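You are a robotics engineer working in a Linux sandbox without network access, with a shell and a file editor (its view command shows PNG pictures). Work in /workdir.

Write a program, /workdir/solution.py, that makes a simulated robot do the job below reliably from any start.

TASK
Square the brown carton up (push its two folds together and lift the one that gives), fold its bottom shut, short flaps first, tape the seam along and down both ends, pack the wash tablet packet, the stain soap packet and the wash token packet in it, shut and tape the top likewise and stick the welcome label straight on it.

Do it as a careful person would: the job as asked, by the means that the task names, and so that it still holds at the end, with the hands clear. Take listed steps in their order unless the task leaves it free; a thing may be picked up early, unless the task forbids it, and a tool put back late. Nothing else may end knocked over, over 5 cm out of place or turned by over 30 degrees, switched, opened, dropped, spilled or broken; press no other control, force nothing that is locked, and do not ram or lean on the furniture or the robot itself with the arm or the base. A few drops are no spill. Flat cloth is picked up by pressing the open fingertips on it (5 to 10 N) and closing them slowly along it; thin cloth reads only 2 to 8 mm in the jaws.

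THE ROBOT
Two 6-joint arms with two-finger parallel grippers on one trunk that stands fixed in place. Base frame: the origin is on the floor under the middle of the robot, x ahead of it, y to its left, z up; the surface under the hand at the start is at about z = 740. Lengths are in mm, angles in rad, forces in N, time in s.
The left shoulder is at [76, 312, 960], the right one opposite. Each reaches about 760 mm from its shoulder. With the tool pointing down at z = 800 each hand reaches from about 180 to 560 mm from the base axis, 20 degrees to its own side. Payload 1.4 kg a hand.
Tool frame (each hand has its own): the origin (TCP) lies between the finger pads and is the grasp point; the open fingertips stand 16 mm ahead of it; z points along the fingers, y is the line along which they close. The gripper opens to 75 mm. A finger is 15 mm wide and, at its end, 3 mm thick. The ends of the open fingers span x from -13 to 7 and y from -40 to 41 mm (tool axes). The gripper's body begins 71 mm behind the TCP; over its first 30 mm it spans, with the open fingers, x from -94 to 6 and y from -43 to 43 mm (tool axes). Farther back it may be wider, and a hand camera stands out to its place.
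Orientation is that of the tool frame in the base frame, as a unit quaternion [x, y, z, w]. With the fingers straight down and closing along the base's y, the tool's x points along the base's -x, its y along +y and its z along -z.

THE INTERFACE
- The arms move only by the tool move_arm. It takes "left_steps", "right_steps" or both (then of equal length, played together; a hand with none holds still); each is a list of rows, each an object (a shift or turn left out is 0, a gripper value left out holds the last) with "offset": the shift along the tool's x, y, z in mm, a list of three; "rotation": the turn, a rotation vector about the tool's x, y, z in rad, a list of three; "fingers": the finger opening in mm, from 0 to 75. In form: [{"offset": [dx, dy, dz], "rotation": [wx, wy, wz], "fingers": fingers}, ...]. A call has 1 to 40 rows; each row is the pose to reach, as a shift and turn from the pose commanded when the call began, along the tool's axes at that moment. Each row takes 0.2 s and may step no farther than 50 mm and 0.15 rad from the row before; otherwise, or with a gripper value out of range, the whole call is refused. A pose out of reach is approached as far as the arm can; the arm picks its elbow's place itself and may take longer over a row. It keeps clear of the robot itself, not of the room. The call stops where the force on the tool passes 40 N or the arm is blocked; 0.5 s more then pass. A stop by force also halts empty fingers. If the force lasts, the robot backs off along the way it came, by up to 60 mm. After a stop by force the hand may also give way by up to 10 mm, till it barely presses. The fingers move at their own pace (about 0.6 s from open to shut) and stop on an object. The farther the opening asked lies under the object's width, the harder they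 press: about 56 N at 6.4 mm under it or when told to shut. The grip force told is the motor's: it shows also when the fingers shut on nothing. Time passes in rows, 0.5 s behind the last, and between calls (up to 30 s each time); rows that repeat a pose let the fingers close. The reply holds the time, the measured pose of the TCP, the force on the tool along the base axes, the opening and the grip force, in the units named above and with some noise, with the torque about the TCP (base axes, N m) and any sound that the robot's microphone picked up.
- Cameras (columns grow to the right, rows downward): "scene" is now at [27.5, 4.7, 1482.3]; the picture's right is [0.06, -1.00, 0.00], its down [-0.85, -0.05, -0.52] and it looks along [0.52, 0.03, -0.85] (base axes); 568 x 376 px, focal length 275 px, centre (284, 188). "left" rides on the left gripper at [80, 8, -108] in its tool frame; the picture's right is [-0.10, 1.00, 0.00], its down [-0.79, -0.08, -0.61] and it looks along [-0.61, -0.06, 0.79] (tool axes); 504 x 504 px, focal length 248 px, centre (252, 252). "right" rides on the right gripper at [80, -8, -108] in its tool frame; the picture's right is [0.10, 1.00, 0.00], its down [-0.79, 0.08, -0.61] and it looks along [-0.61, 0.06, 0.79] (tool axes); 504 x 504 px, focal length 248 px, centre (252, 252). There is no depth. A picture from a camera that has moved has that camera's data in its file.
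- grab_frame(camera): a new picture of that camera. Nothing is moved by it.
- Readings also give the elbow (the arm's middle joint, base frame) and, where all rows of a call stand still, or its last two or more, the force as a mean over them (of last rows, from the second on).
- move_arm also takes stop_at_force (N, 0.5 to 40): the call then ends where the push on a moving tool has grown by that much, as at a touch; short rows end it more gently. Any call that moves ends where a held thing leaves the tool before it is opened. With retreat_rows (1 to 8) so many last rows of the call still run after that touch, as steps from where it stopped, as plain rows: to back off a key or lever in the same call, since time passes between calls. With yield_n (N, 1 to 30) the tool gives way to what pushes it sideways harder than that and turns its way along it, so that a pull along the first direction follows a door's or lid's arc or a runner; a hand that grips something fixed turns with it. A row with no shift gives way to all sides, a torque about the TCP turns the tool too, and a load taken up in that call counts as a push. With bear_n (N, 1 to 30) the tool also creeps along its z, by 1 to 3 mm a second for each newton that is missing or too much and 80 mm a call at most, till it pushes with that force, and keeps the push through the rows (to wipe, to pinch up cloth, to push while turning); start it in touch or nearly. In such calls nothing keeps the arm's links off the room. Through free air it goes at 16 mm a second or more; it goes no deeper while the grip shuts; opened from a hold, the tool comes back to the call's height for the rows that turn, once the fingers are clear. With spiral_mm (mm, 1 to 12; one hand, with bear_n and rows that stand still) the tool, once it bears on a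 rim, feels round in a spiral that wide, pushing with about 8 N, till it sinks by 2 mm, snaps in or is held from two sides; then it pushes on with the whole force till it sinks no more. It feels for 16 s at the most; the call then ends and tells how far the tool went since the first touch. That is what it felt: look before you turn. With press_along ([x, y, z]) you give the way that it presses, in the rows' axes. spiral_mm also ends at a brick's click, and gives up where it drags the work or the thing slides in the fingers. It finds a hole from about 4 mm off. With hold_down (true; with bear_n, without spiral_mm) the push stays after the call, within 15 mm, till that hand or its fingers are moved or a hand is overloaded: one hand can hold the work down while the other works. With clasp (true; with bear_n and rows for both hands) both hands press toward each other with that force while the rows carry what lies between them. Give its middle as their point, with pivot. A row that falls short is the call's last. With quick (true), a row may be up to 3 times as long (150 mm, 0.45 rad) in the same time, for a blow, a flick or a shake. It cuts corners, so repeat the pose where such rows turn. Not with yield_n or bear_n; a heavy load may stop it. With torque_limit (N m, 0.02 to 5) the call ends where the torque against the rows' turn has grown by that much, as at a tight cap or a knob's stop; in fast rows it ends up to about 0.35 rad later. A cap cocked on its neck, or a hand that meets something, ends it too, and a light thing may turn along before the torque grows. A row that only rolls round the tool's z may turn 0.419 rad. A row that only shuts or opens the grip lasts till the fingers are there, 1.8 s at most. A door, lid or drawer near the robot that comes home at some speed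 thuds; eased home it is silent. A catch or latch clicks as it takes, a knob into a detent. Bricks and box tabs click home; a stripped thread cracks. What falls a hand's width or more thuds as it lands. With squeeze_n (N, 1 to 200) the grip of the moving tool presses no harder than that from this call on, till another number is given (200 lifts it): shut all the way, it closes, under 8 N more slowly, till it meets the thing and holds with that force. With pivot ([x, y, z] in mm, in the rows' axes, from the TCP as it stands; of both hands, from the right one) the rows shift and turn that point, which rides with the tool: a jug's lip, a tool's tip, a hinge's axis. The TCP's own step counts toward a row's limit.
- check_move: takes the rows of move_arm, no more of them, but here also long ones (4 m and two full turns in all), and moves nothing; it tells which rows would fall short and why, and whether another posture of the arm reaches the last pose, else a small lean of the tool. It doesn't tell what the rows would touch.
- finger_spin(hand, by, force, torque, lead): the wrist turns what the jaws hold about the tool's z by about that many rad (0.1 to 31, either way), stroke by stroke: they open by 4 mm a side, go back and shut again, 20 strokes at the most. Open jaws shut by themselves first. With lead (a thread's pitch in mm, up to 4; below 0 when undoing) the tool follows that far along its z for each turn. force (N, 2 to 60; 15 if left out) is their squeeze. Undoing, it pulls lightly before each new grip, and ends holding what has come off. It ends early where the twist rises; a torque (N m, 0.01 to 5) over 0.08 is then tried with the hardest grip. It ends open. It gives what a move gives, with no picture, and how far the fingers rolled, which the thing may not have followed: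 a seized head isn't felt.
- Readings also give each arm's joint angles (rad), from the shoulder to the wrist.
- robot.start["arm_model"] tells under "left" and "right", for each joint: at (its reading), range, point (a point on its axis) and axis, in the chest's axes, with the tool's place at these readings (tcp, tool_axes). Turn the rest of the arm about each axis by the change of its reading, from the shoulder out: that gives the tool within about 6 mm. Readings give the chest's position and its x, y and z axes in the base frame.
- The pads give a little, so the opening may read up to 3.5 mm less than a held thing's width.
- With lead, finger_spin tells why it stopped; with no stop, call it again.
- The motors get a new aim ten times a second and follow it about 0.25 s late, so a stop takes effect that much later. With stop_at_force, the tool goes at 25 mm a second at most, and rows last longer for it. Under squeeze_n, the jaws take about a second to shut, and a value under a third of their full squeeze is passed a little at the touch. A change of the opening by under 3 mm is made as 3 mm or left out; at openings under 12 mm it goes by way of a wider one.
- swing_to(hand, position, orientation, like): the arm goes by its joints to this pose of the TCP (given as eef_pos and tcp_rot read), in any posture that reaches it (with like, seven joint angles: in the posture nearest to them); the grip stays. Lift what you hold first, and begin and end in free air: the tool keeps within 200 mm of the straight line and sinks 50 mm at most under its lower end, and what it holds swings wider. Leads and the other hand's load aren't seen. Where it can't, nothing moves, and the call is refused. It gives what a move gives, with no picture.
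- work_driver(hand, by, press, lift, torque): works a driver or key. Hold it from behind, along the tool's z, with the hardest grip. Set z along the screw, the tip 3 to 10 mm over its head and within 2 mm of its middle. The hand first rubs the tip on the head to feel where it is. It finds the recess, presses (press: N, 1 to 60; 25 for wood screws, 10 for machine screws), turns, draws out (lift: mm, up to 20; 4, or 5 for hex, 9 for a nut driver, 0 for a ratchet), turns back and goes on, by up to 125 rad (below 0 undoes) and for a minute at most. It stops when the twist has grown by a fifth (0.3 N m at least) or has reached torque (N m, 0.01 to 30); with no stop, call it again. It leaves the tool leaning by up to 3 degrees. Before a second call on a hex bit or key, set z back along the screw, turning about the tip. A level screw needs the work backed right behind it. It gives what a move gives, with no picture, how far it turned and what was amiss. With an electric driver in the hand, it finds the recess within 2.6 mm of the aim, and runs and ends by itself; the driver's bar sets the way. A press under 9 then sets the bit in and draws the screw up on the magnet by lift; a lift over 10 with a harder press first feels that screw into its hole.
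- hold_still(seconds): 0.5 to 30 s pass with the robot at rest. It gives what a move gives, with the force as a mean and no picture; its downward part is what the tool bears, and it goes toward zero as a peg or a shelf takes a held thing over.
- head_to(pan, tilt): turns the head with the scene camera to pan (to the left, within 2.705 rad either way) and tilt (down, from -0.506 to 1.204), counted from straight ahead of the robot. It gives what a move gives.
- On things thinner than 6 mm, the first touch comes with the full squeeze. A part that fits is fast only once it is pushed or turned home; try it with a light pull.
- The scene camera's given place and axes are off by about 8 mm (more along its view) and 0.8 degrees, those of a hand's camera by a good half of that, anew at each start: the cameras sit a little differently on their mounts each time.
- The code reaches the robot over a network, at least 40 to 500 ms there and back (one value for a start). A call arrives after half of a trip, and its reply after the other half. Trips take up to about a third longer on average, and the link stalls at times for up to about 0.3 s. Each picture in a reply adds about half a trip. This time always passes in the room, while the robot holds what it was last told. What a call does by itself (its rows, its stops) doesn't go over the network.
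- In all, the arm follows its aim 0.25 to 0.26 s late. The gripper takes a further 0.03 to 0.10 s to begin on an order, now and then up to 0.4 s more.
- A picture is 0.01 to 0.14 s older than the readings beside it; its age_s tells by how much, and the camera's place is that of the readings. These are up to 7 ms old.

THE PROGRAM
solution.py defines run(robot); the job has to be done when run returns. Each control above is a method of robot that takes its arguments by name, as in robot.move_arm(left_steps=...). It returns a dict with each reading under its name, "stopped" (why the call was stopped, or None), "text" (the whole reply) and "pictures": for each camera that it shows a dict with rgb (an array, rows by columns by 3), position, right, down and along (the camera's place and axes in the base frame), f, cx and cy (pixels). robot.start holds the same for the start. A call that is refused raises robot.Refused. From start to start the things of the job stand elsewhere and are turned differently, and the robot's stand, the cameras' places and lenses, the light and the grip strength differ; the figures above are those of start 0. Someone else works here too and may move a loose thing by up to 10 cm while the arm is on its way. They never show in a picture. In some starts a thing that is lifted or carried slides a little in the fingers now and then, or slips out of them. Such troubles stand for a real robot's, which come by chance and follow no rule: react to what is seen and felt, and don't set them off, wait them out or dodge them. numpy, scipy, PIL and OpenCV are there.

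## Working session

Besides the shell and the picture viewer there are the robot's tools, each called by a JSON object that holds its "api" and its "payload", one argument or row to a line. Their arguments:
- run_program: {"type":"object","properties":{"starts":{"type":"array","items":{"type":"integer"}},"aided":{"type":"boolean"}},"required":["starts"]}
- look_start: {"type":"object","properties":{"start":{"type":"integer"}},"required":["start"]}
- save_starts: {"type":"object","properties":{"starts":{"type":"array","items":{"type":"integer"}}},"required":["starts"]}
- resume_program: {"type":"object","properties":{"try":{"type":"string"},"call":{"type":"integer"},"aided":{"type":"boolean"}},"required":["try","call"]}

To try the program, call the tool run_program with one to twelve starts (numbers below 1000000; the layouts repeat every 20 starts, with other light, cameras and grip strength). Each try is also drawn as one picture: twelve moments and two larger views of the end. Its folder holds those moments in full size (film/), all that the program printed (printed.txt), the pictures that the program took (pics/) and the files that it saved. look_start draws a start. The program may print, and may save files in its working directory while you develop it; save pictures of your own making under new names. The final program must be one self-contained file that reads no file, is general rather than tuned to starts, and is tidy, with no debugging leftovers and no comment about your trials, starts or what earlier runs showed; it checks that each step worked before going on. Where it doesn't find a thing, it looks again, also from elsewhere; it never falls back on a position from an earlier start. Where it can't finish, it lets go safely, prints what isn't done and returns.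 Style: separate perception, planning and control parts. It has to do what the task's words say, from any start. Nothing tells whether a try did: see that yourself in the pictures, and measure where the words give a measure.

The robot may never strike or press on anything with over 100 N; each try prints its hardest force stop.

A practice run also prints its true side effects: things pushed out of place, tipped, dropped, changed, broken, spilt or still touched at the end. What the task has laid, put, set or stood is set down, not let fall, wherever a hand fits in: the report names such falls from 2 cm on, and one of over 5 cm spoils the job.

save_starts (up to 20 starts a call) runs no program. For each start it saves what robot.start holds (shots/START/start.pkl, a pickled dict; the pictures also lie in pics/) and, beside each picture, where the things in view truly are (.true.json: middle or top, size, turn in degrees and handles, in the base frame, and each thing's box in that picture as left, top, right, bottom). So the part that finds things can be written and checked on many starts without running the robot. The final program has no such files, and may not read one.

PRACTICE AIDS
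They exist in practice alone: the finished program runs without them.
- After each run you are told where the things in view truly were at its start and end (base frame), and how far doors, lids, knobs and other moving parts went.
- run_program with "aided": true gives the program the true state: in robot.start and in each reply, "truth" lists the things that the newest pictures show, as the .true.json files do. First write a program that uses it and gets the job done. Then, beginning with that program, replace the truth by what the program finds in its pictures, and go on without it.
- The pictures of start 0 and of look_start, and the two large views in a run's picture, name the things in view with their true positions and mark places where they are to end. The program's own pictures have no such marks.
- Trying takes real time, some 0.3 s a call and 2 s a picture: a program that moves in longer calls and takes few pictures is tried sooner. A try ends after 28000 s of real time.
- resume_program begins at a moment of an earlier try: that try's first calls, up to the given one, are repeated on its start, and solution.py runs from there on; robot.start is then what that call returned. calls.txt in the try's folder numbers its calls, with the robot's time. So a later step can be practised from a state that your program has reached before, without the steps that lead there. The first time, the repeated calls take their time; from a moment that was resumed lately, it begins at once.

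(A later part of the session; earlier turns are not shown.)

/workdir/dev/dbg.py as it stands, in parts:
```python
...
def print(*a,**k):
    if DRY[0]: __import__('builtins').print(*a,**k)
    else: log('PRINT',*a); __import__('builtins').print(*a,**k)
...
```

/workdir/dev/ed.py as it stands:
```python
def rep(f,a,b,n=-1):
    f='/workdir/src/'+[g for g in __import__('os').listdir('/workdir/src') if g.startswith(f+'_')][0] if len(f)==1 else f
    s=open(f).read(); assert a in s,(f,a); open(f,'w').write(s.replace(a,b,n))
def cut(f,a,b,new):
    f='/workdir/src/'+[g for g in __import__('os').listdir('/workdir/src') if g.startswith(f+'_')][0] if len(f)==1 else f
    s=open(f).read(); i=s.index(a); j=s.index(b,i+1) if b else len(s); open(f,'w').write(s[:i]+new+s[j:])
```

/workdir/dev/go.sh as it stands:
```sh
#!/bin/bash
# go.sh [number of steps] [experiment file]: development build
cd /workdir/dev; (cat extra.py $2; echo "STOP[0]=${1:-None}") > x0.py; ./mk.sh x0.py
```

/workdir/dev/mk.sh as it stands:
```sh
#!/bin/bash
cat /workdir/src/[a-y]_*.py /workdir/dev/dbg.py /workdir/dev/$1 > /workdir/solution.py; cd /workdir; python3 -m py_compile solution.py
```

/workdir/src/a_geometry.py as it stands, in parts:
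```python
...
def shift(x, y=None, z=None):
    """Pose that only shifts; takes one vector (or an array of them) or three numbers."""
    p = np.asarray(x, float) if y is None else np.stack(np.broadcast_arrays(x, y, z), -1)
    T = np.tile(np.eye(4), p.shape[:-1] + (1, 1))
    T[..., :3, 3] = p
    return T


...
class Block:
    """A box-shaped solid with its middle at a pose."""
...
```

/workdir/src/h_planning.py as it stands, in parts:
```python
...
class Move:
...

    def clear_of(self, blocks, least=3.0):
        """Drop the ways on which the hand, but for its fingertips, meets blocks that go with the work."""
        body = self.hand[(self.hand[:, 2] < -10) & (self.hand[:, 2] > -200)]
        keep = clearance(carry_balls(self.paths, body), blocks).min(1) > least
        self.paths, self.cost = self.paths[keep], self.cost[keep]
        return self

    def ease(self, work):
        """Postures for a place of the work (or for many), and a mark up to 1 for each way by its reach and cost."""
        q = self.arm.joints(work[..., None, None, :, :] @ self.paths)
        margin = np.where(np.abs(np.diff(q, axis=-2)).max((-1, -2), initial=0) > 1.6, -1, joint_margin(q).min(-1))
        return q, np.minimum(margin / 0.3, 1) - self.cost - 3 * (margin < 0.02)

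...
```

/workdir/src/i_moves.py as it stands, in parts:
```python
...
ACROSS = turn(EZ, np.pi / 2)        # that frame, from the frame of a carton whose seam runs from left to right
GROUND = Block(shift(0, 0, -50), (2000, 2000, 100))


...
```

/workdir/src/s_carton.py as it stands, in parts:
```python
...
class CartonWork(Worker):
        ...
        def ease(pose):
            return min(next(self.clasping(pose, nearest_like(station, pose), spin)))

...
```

View /tmp/a.png

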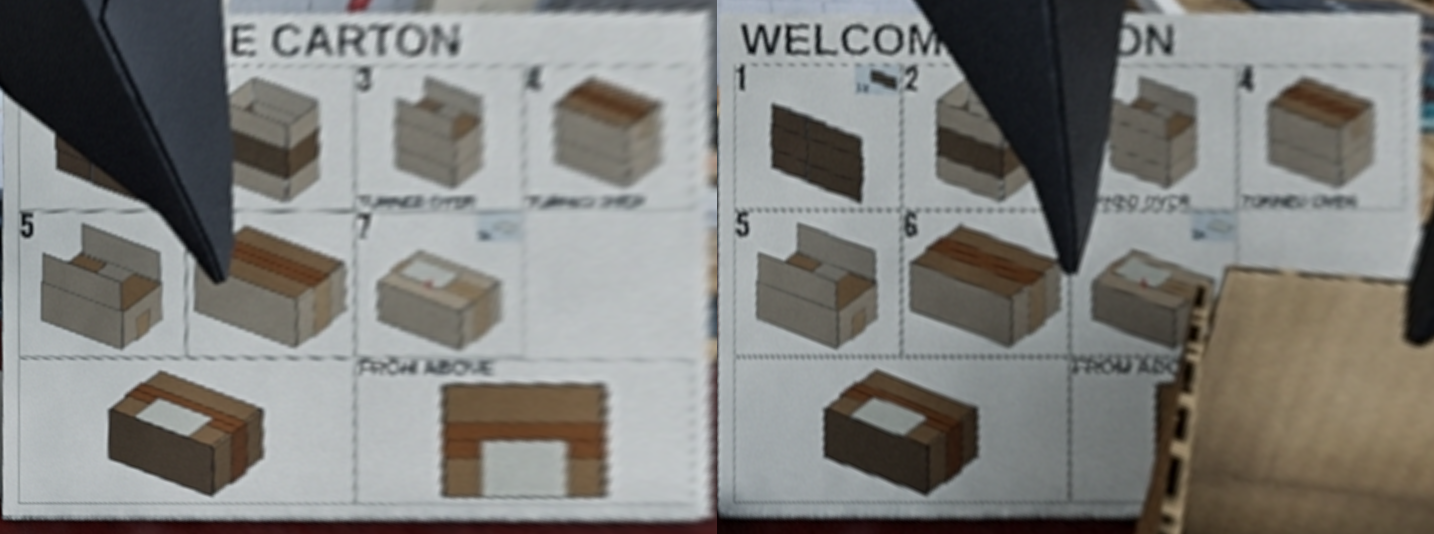

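```bash
cd /workdir; cat src/a_geometry.py; sed -n 60,135p src/j_stations.py; cat src/[a-y]_*.py > /tmp/final.py; python3 - <<'E'
import ast,re,collections
s=open('/tmp/final.py').read(); t=ast.parse(s)
names=collections.Counter(re.findall(r'[A-Za-z_][A-Za-z_0-9]*',s))
defs=[n.name for n in ast.walk(t) if isinstance(n,(ast.FunctionDef,ast.ClassDef))]+[x.id for n in t.body if isinstance(n,ast.Assign) for x in ast.walk(n) if isinstance(x,ast.Name) and isinstance(x.ctx,ast.Store)]+[a.asname or a.name for n in t.body if isinstance(n,(ast.Import,ast.ImportFrom)) for a in n.names]
print('unused',[d for d in defs if names[d]<2])
L=[len(l) for l in s.split('\n')]; print(len(L),[sum(x>k for x in L) for k in (120,130,140,150)])
E
python3 -m pyflakes /tmp/final.py 2>&1 | head; python3 -m pycodestyle --version; python3 -m black --version
```

```text
"""Make up a flat carton, pack three packets in it, tape it shut and label it.

The file has four parts: models (geometry, arms, things), perception, planning and control, and the job itself.
Lengths are in mm, forces in N; poses are 4 x 4 matrices in the base frame unless said otherwise.
"""
import contextlib
import copy
import functools
import itertools
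import re

import cv2
import numpy as np
from scipy import ndimage, optimize
from scipy.spatial import ConvexHull, KDTree
from scipy.spatial.transform import Rotation

# ======================================================================================================================
# Models: geometry
# ======================================================================================================================

EX, EY, EZ = np.eye(3)
DEG = np.pi / 180
HERE = np.eye(4)


class Trouble(Exception):
    """A step could not be done."""


def unit(v):
    v = np.asarray(v, float)
    return v / np.linalg.norm(v, axis=-1, keepdims=True)


def wrap(angle, period=2 * np.pi):
    return (angle + period / 2) % period - period / 2


def shift(x, y=None, z=None):
    """Pose that only shifts; takes one vector (or an array of them) or three numbers."""
    p = np.asarray(x, float) if y is None else np.stack(np.broadcast_arrays(x, y, z), -1)
    T = np.tile(np.eye(4), p.shape[:-1] + (1, 1))
    T[..., :3, 3] = p
    return T


def turn(axis, angle):
    """Pose that only turns, about an axis through the origin; the angle may be an array."""
    v = np.asarray(axis, float) * np.asarray(angle, float)[..., None]
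    T = np.tile(np.eye(4), v.shape[:-1] + (1, 1))
    T[..., :3, :3] = Rotation.from_rotvec(v.reshape(-1, 3)).as_matrix().reshape(v.shape + (3,))
    return T


def frame(origin, z, x):
    """Pose with its z along z and its x as near to x as it can be."""
    z = unit(z)
    x = unit(x - z * np.sum(x * z, -1, keepdims=True))
    origin, x, z = np.broadcast_arrays(np.asarray(origin, float), x, z)
    T = shift(origin)
    T[..., :3, :3] = np.stack([x, np.cross(z, x), z], -1)
    return T


def flat_pose(x, y, z, yaw):
    return shift(x, y, z) @ turn(EZ, yaw)


def twist(x):
    """Pose from a shift and a rotation vector."""
    return shift(x[:3]) @ turn(x[3:6], 1.0)


def inv(T):
    return np.linalg.inv(T)


def place(T):
    return T[..., :3, 3]


def yaw_of(T):
    return np.arctan2(T[..., 1, 0], T[..., 0, 0])


def moved_to(T, p):
    return shift(np.asarray(p, float) - place(T)) @ T


def carry(T, points):
    """Points given in the frame T, in the frame that T is given in."""
    points = np.asarray(points, float)
    if points.ndim == 1:
        return T[..., :3, :3] @ points + place(T)
    return points @ np.swapaxes(T[..., :3, :3], -1, -2) + T[..., None, :3, 3]


def rotvec(T):
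    R = T[..., :3, :3]
    return Rotation.from_matrix(R.reshape(-1, 3, 3)).as_rotvec().reshape(R.shape[:-1])


def blend(A, B, u):
    """The poses at the fractions u of the straight way from A to B."""
    u = np.asarray(u, float)
    T = A @ turn(rotvec(inv(A) @ B), u)
    return moved_to(T, place(A) + u[..., None] * (place(B) - place(A)))


def gap_between(A, B):
    """Distance and angle between two poses."""
    return np.linalg.norm(place(A) - place(B), axis=-1), np.linalg.norm(rotvec(inv(A) @ B), axis=-1)


class Block:
    """A box-shaped solid with its middle at a pose."""

    def __init__(self, pose, size, name=""):
        self.pose, self.half, self.name = pose, np.asarray(size, float) / 2, name

    def carried(self, T):
        return Block(T @ self.pose, 2 * self.half, self.name)

    def grown(self, by):
        return Block(self.pose, 2 * (self.half + by), self.name)

    def distance(self, points):
        d = np.abs((points - place(self.pose)) @ self.pose[:3, :3]) - self.half
        return np.linalg.norm(np.maximum(d, 0), axis=-1) + np.minimum(d.max(-1), 0)

    def corners(self):
        return carry(self.pose, np.array(list(itertools.product((-1, 1), repeat=3))) * self.half)

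    def balls(self, spacing=25):
        """Rows of x, y, z, radius that sample the surface."""
        lines = [np.linspace(-h, h, int(2 * h / spacing) + 2) for h in self.half]
        p = np.stack(np.meshgrid(*lines), -1).reshape(-1, 3)
        p = p[(np.abs(p) > self.half - 1e-6).any(1)]
        return np.c_[carry(self.pose, p), np.zeros(len(p))]


def carry_balls(T, balls):
    p = carry(T, balls[:, :3])
    return np.concatenate([p, np.broadcast_to(balls[:, 3:], p.shape[:-1] + (1,))], -1)


        return ease if ease <= HOPELESS else min(ease, pinning.best(spot, blocks, letting_go(arms[1], spot @ laying.paths[way]), HOPELESS)[0])

    marks = [mark(spot) for spot in box @ LABEL_SPOTS]
    return max(marks), box @ LABEL_SPOTS[np.argmax(marks)]


def labelling_spot(arms, carton, scene):
    """Where the shut carton is to stand for its label, clear of the hand at the feeder, and the roll of that hand."""
    arm, label, blocks, plans = arms[1], scene.poses[LABEL], scene.blocks([carton, "table"]), [(HOPELESS, 0, None)]
    for roll in ROLLS:
        peeling, laying = peeling_move(arm, roll), laying_move(arm, roll)
        mark, way = peeling.best(label, scene.blocks([LABEL, carton, "table"]), None, HOPELESS)
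        anywhere = Move(arm, carton.middle() @ LABEL_SPOTS[:, None, None] @ laying.paths, laying.cost, 12, room=laying.room)
        for yaw in (0, 15, 30, 45, 60, -75, -90, -105):
            ease, spot = carton_spot(carton, [yaw], [anywhere], scene.poses[carton], scene.table, blocks, peeling.balls(label @ peeling.paths[way]))
            both = (3 * min(mark, ease) + ease) / 4
            if both > max(plans, key=lambda plan: plan[0])[0]:
                room = min(label_spot(arms, box, roll, blocks)[0] for box in spot @ turn(EZ, np.array([-0.1, 0.1])) @ carton.middle())
                plans.append((both + min(room + 0.2, 0), roll, spot))
    _, roll, spot = max(plans, key=lambda plan: plan[0])
    if spot is None:
        raise Trouble("there is no place for labelling the carton")
    return spot, roll


def regrip_spot(arm, scene, taken, getting_there):
    """Where to lay the gun, turned round, so that the hand can take it in the grip for taping."""
    now = scene.poses[GUN]
    x, y, yaw = (column[:, 0] for column in grid(np.arange(220, 520, 25), np.arange(-600, -200, 25), np.arange(-165, 166, 15)))
    spots = flat_pose(x, y, GUN.level, yaw_of(now) + yaw * DEG)
    spots = spots[(inside(scene.table, carry(spots, GUN.hull()[:, :3])).min(1) > 15) & (wielding_move(arm).ease(spots)[1][:, 0] > 0)]
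    others = scene.blocks([GUN, "table"] + [thing for thing in scene.poses if isinstance(thing, Carton)])
    midway = blend(now, spots[:, None], [0.25, 0.5, 0.75])
    gaps = np.minimum(clearance(carry_balls(spots, GUN.hull()), others, taken), 10 + clearance(carry_balls(midway, GUN.hull()), others).min(1))
    distance, angle = gap_between(now, spots)
    moves = [wielding_move(arm), carrying_move(arm, GUN, HERE[None]).also_at(now, others)]
    mark, best = best_station(spots, -crowding(gaps, 35) + distance / 700 + angle / 8, moves, others, getting_there)
    if mark <= HOPELESS:
        raise Trouble("there is no place to turn the tape gun round")
    return spots[best]


def parking_spot(arm, packet, scene, stations, getting_there):
    """The nearest place where a packet is out of the way and easy to take from above; None if it cannot be carried to any."""
    now = scene.poses[packet]
    x, y, yaw = (column[:, 0] for column in grid(np.arange(200, 560, 20), np.arange(140, 600, 20), np.arange(-75, 91, 15)))
    spots = flat_pose(x, y, packet.level, yaw_of(now) + yaw * DEG)
    spots = np.r_[now[None], spots[inside(scene.table, place(spots)) > 65]]
    hull, others = Block(np.eye(4), packet.size).balls(50), scene.blocks([packet, "table"])
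    gaps = clearance(carry_balls(spots, hull), others, stations.taken)
    distance, angle = gap_between(now, spots)
    cost = -crowding(gaps, 35) + 0.45 * (distance > 0) + distance / 700 + angle / 5
    moves = [picking_move(arm, packet), carrying_move(arm, packet, HERE[None]).also_at(now, others)]
    carton = bounds(Carton("on bottom", 90)).grown(15).carried(stations.crosswise["on bottom"])
    mark, best = best_station(spots, cost, moves, others + [carton], getting_there)
    return spots[best] if mark > HOPELESS else None


def dragging_route(arm, packet, scene):
    """The straight way along which a packet that cannot be gripped is best drawn to where it can, or at least nearer."""
    now, others = scene.poses[packet], scene.blocks([packet, "table"])
    dx, dy = (column[:, 0] for column in grid(np.arange(-150, 61, 15), np.arange(-150, 151, 15)))
    spots = (shift(dx, dy, 0) @ now)[np.hypot(dx, dy) > 30]
    spots = spots[inside(scene.table, place(spots)) > 50]
    routes = np.array([blend(now, spot, np.linspace(0, 1, 7)) for spot in spots])
    gaps = clearance(carry_balls(routes[:, 2:], Block(np.eye(4), packet.size).balls(30)), others).min(1)
    tipping = np.abs(unit(place(spots) - place(now)) @ now[:3, 1]) * packet.size[2] / packet.size[1]
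    cost = gap_between(now, spots)[0] / 300 + np.maximum(tipping - 0.6, 0) - crowding(gaps, 12)
    mark, best = best_station(spots, cost, [carrying_move(arm, packet, HERE[None])], others)
    return routes[best if mark > HOPELESS else np.argmin(cost + gap_between(arm.base, spots)[0] / 100)]


unused ['run', 'clear_of', 'GROUND', 'optimize']
2946 [131, 45, 17, 1]
python3.13: No module named pyflakes
python3.13: No module named pycodestyle
python3.13: No module named black
```

```bash
cd /workdir/dev; grep -n "optimize\|least_squares" ../src/*.py dbg.py base.py | cut -c1-120; python3 - <<'E'
from ed import *
cut('h','    def clear_of(self','    def ease(self','')
rep('i','GROUND = Block(shift(0, 0, -50), (2000, 2000, 100))\n','')
rep('a','from scipy import ndimage, optimize','from scipy import ndimage')
E
awk 'length>120 {print FILENAME":"FNR": "$0}' ../src/[a-f]_*.py | sed 's#../src/##; s/_[a-z]*.py//'
```

```text
../src/a_geometry.py:14:from scipy import ndimage, optimize
b:17:     """How far (rad) a posture is from the joints' stops, from stretching the elbow and from folding the hand to the arm."""
b:30:     level, back, thick = [-45, -42, -32, -27, -20, -5, 16], [-98, -98, -68, -58, -45, -28, -7], [36, 34, 28, 25, 20, 10, 3]
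b:73:         bend = np.arccos(np.clip((out ** 2 + up ** 2 - UPPER_ARM ** 2 - FOREARM ** 2) / (2 * UPPER_ARM * FOREARM), -1, 1))
b:111:         camera = [(x, 8 * self.side, z, r) for x, z, r in ((84, -120, 22), (56, -112, 14), (32, -104, 14), (10, -100, 14))]
b:121:                                carry_balls(links[3], wrist), carry_balls(links[2], forearm), carry_balls(links[1], upper)], -2)
c:27:             flap = wall @ shift(0, 0, up * hinge) @ turn(EX, up * np.resize(angles, 4)[i]) @ shift(0, 0, up * (FLAP / 2 + 0.7))
c:33:                 Block(shift(55, 300, 925), (100, 100, 160), "shoulder"), Block(shift(55, -300, 925), (100, 100, 160), "shoulder")]
c:83:             return shift(0, 0, BOARD + SHORT / 2 * np.sin(self.shape[0] if corner is None else corner)) @ turn(EX, -np.pi / 2)
c:90:         return carton_blocks(pose @ self.middle(shape[0]), shape[0], shape[1:], np.pi / 2 * (self.stance == "on bottom"))
c:129: TABLETS, SOAP, TOKENS = PACKETS = [Packet("wash tablet packet", "blue", (88, 54, 36)), Packet("stain soap packet", "green", (84, 50, 30)),
c:131: LEAFLET = Thing("leaflet", TABLE, ["white"], [Block(turn(EY, 29.5 * DEG) @ shift(2, 0, 152), (4, 420, 304))], period=2 * np.pi)
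d:62:         found = cv2.remap(np.asarray(image, np.float32), uv[..., 0], uv[..., 1], cv2.INTER_LINEAR, borderMode=cv2.BORDER_REPLICATE)
d:73:         seen &= ~(((balls ** 2).sum(1) - depth ** 2 < self.hiding[:, 3] ** 2) & (depth > 0) & (depth < reach[:, None])).any(1)
d:128:             rgb = np.mean([view.sample(view.rgb, (self.pixels + k * along)[:, None] + steps) for k in (-1.5, 0, 1.5)], 0)
d:132:             self.at = np.arange(-reach, reach + 1) + peak * (after - before) / (2 * np.maximum(2 * here - before - after, 1e-6))
d:149:     x is expected within `spread` of zero. Returns x, its information matrix and the share of the outline that was found.
e:16:     arm.base, arm.zero, arm.camera = arm.base @ twist(errors[:6]), arm.zero + errors[6:12], arm.camera @ twist(errors[12:])
e:60:         lever = np.hypot(np.linalg.norm(np.cross(between, unit(a)), axis=1), np.linalg.norm(np.cross(between, unit(b)), axis=1))
f:10:     "blue in the carton": ((1.6, -1.3, -1.4), (3.2, 0, -0.25)), "green in the carton": ((1.6, -1.5, 0.1), (3.2, -0.3, 1.4)),
f:107:     for pixels in patches(mask & known, 2 + int(scale * (20 if thing is GUN else 6 if isinstance(thing, Packet) else 0)))[:4]:
f:113:         tried = [overlaid(view, thing, patch, known, yaw, (thing.level + top) / 2) for yaw in np.arange(0, thing.period - 1e-3, 7.5 * DEG)]
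f:125:     """Fit a thing's outline to the views, from a pose nearby. Returns a mark up to 2, the pose and the change of shape."""
f:127:     x, _, share = fit_outline(views, lambda x: (thing.outline(slid(pose, x), x[3:]), cameras), np.r_[8, 8, 0.12, thing.doubt],
f:138:     """A thing's pose as a hand's camera sees it from close by, or None. Its height is left free to take up the hand's own error."""
f:148:     x, _, share = fit_outline([view], lambda x: (blocks, [view.pose @ twist(x)]), [6, 6, 6, 0.015, 0.015, 0.015], tries=200)
f:153:     """The grip on a thing that may have slid or turned between the pads, from the scene camera's view and the hand's own."""
f:169:     """Pose, change of shape and mark of a thing, which is sought by its colours and where it was last; None if not seen."""
f:183:         if overlap > max(0.3, rough[0][0] - 0.12) and not any(np.less(gap_between(pose, g), (12, 0.15)).all() for g in guesses):
f:189:     mark, pose, change = max(fits, key=lambda fit: fit[0] + 0.1 * (last is not None and fit is fits[0]), default=(0, 0, 0))
f:194:     """The flat carton's pose with x toward the fold that gives: its top layer is slit a short wall's width from the other."""
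f:196:         points = carry(pose, [((SHORT - LONG) / 2 + dx, y, 9) for dx in range(-14, 15, 2) for y in (-110, -90, -70, 70, 90, 110)])
f:221:     rough, _, _ = fit_outline(hand_views, lambda y: model(together(y), len(hand_views)), [8, 0.015, 0.015, 5, 5], rounds=2, tries=100)
f:223:     x, _, _ = fit_outline(hand_views + [scene_view], lambda x: model(x, None), spread, together(rough), rounds=4, tries=30)
```

```bash
cd /workdir/dev; ./go.sh; cat d.sh; (N=3 W=200 timeout 560 ./d.sh 20 5 8 10 11 17 2>&1 | tail -12)
```

```text
#!/bin/bash
# d.sh "steps" starts...: dry runs on two cores
S="$1"; shift; printf '%s\n' "$@" | OMP_NUM_THREADS=1 OPENBLAS_NUM_THREADS=1 xargs -P2 -I{} sh -c "python3 /workdir/dev/p4.py '$S' {} 2>&1 | tail -${N:-8} | paste -s | tr -s ' \t' ' ' | cut -c1-${W:-330}" | sort -k2 -n
 V,t=pickle.load(open(f'/workdir/dev/k/v{st}.pkl','rb')); S.table=find_table(V['scene'][0]) ~~~~^^^^^^^^^^^^^^^^^^^^^^^^^^^^^^^^^^ FileNotFoundError: [Errno 2] No such file or directory: '/workdir/dev
== 8 [500 380 152] [339 360 92] [400 440 145] gun [ 502 -384 -4] [ 470 -475 -124] calls 433
== 10 [540 320 81] [440 380 103] [360 320 60] gun [ 501 -535 -4] [ 470 -550 41] calls 449
== 17 [460 520 90] [360 380 93] [500 400 150] gun [ 594 -373 -17] [ 495 -400 -107] calls 448
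 [ 320 420 -176] [500 420 119] [540 340 108] gun [ 494 -508 1] [ 495 -500 46] calls 445
```

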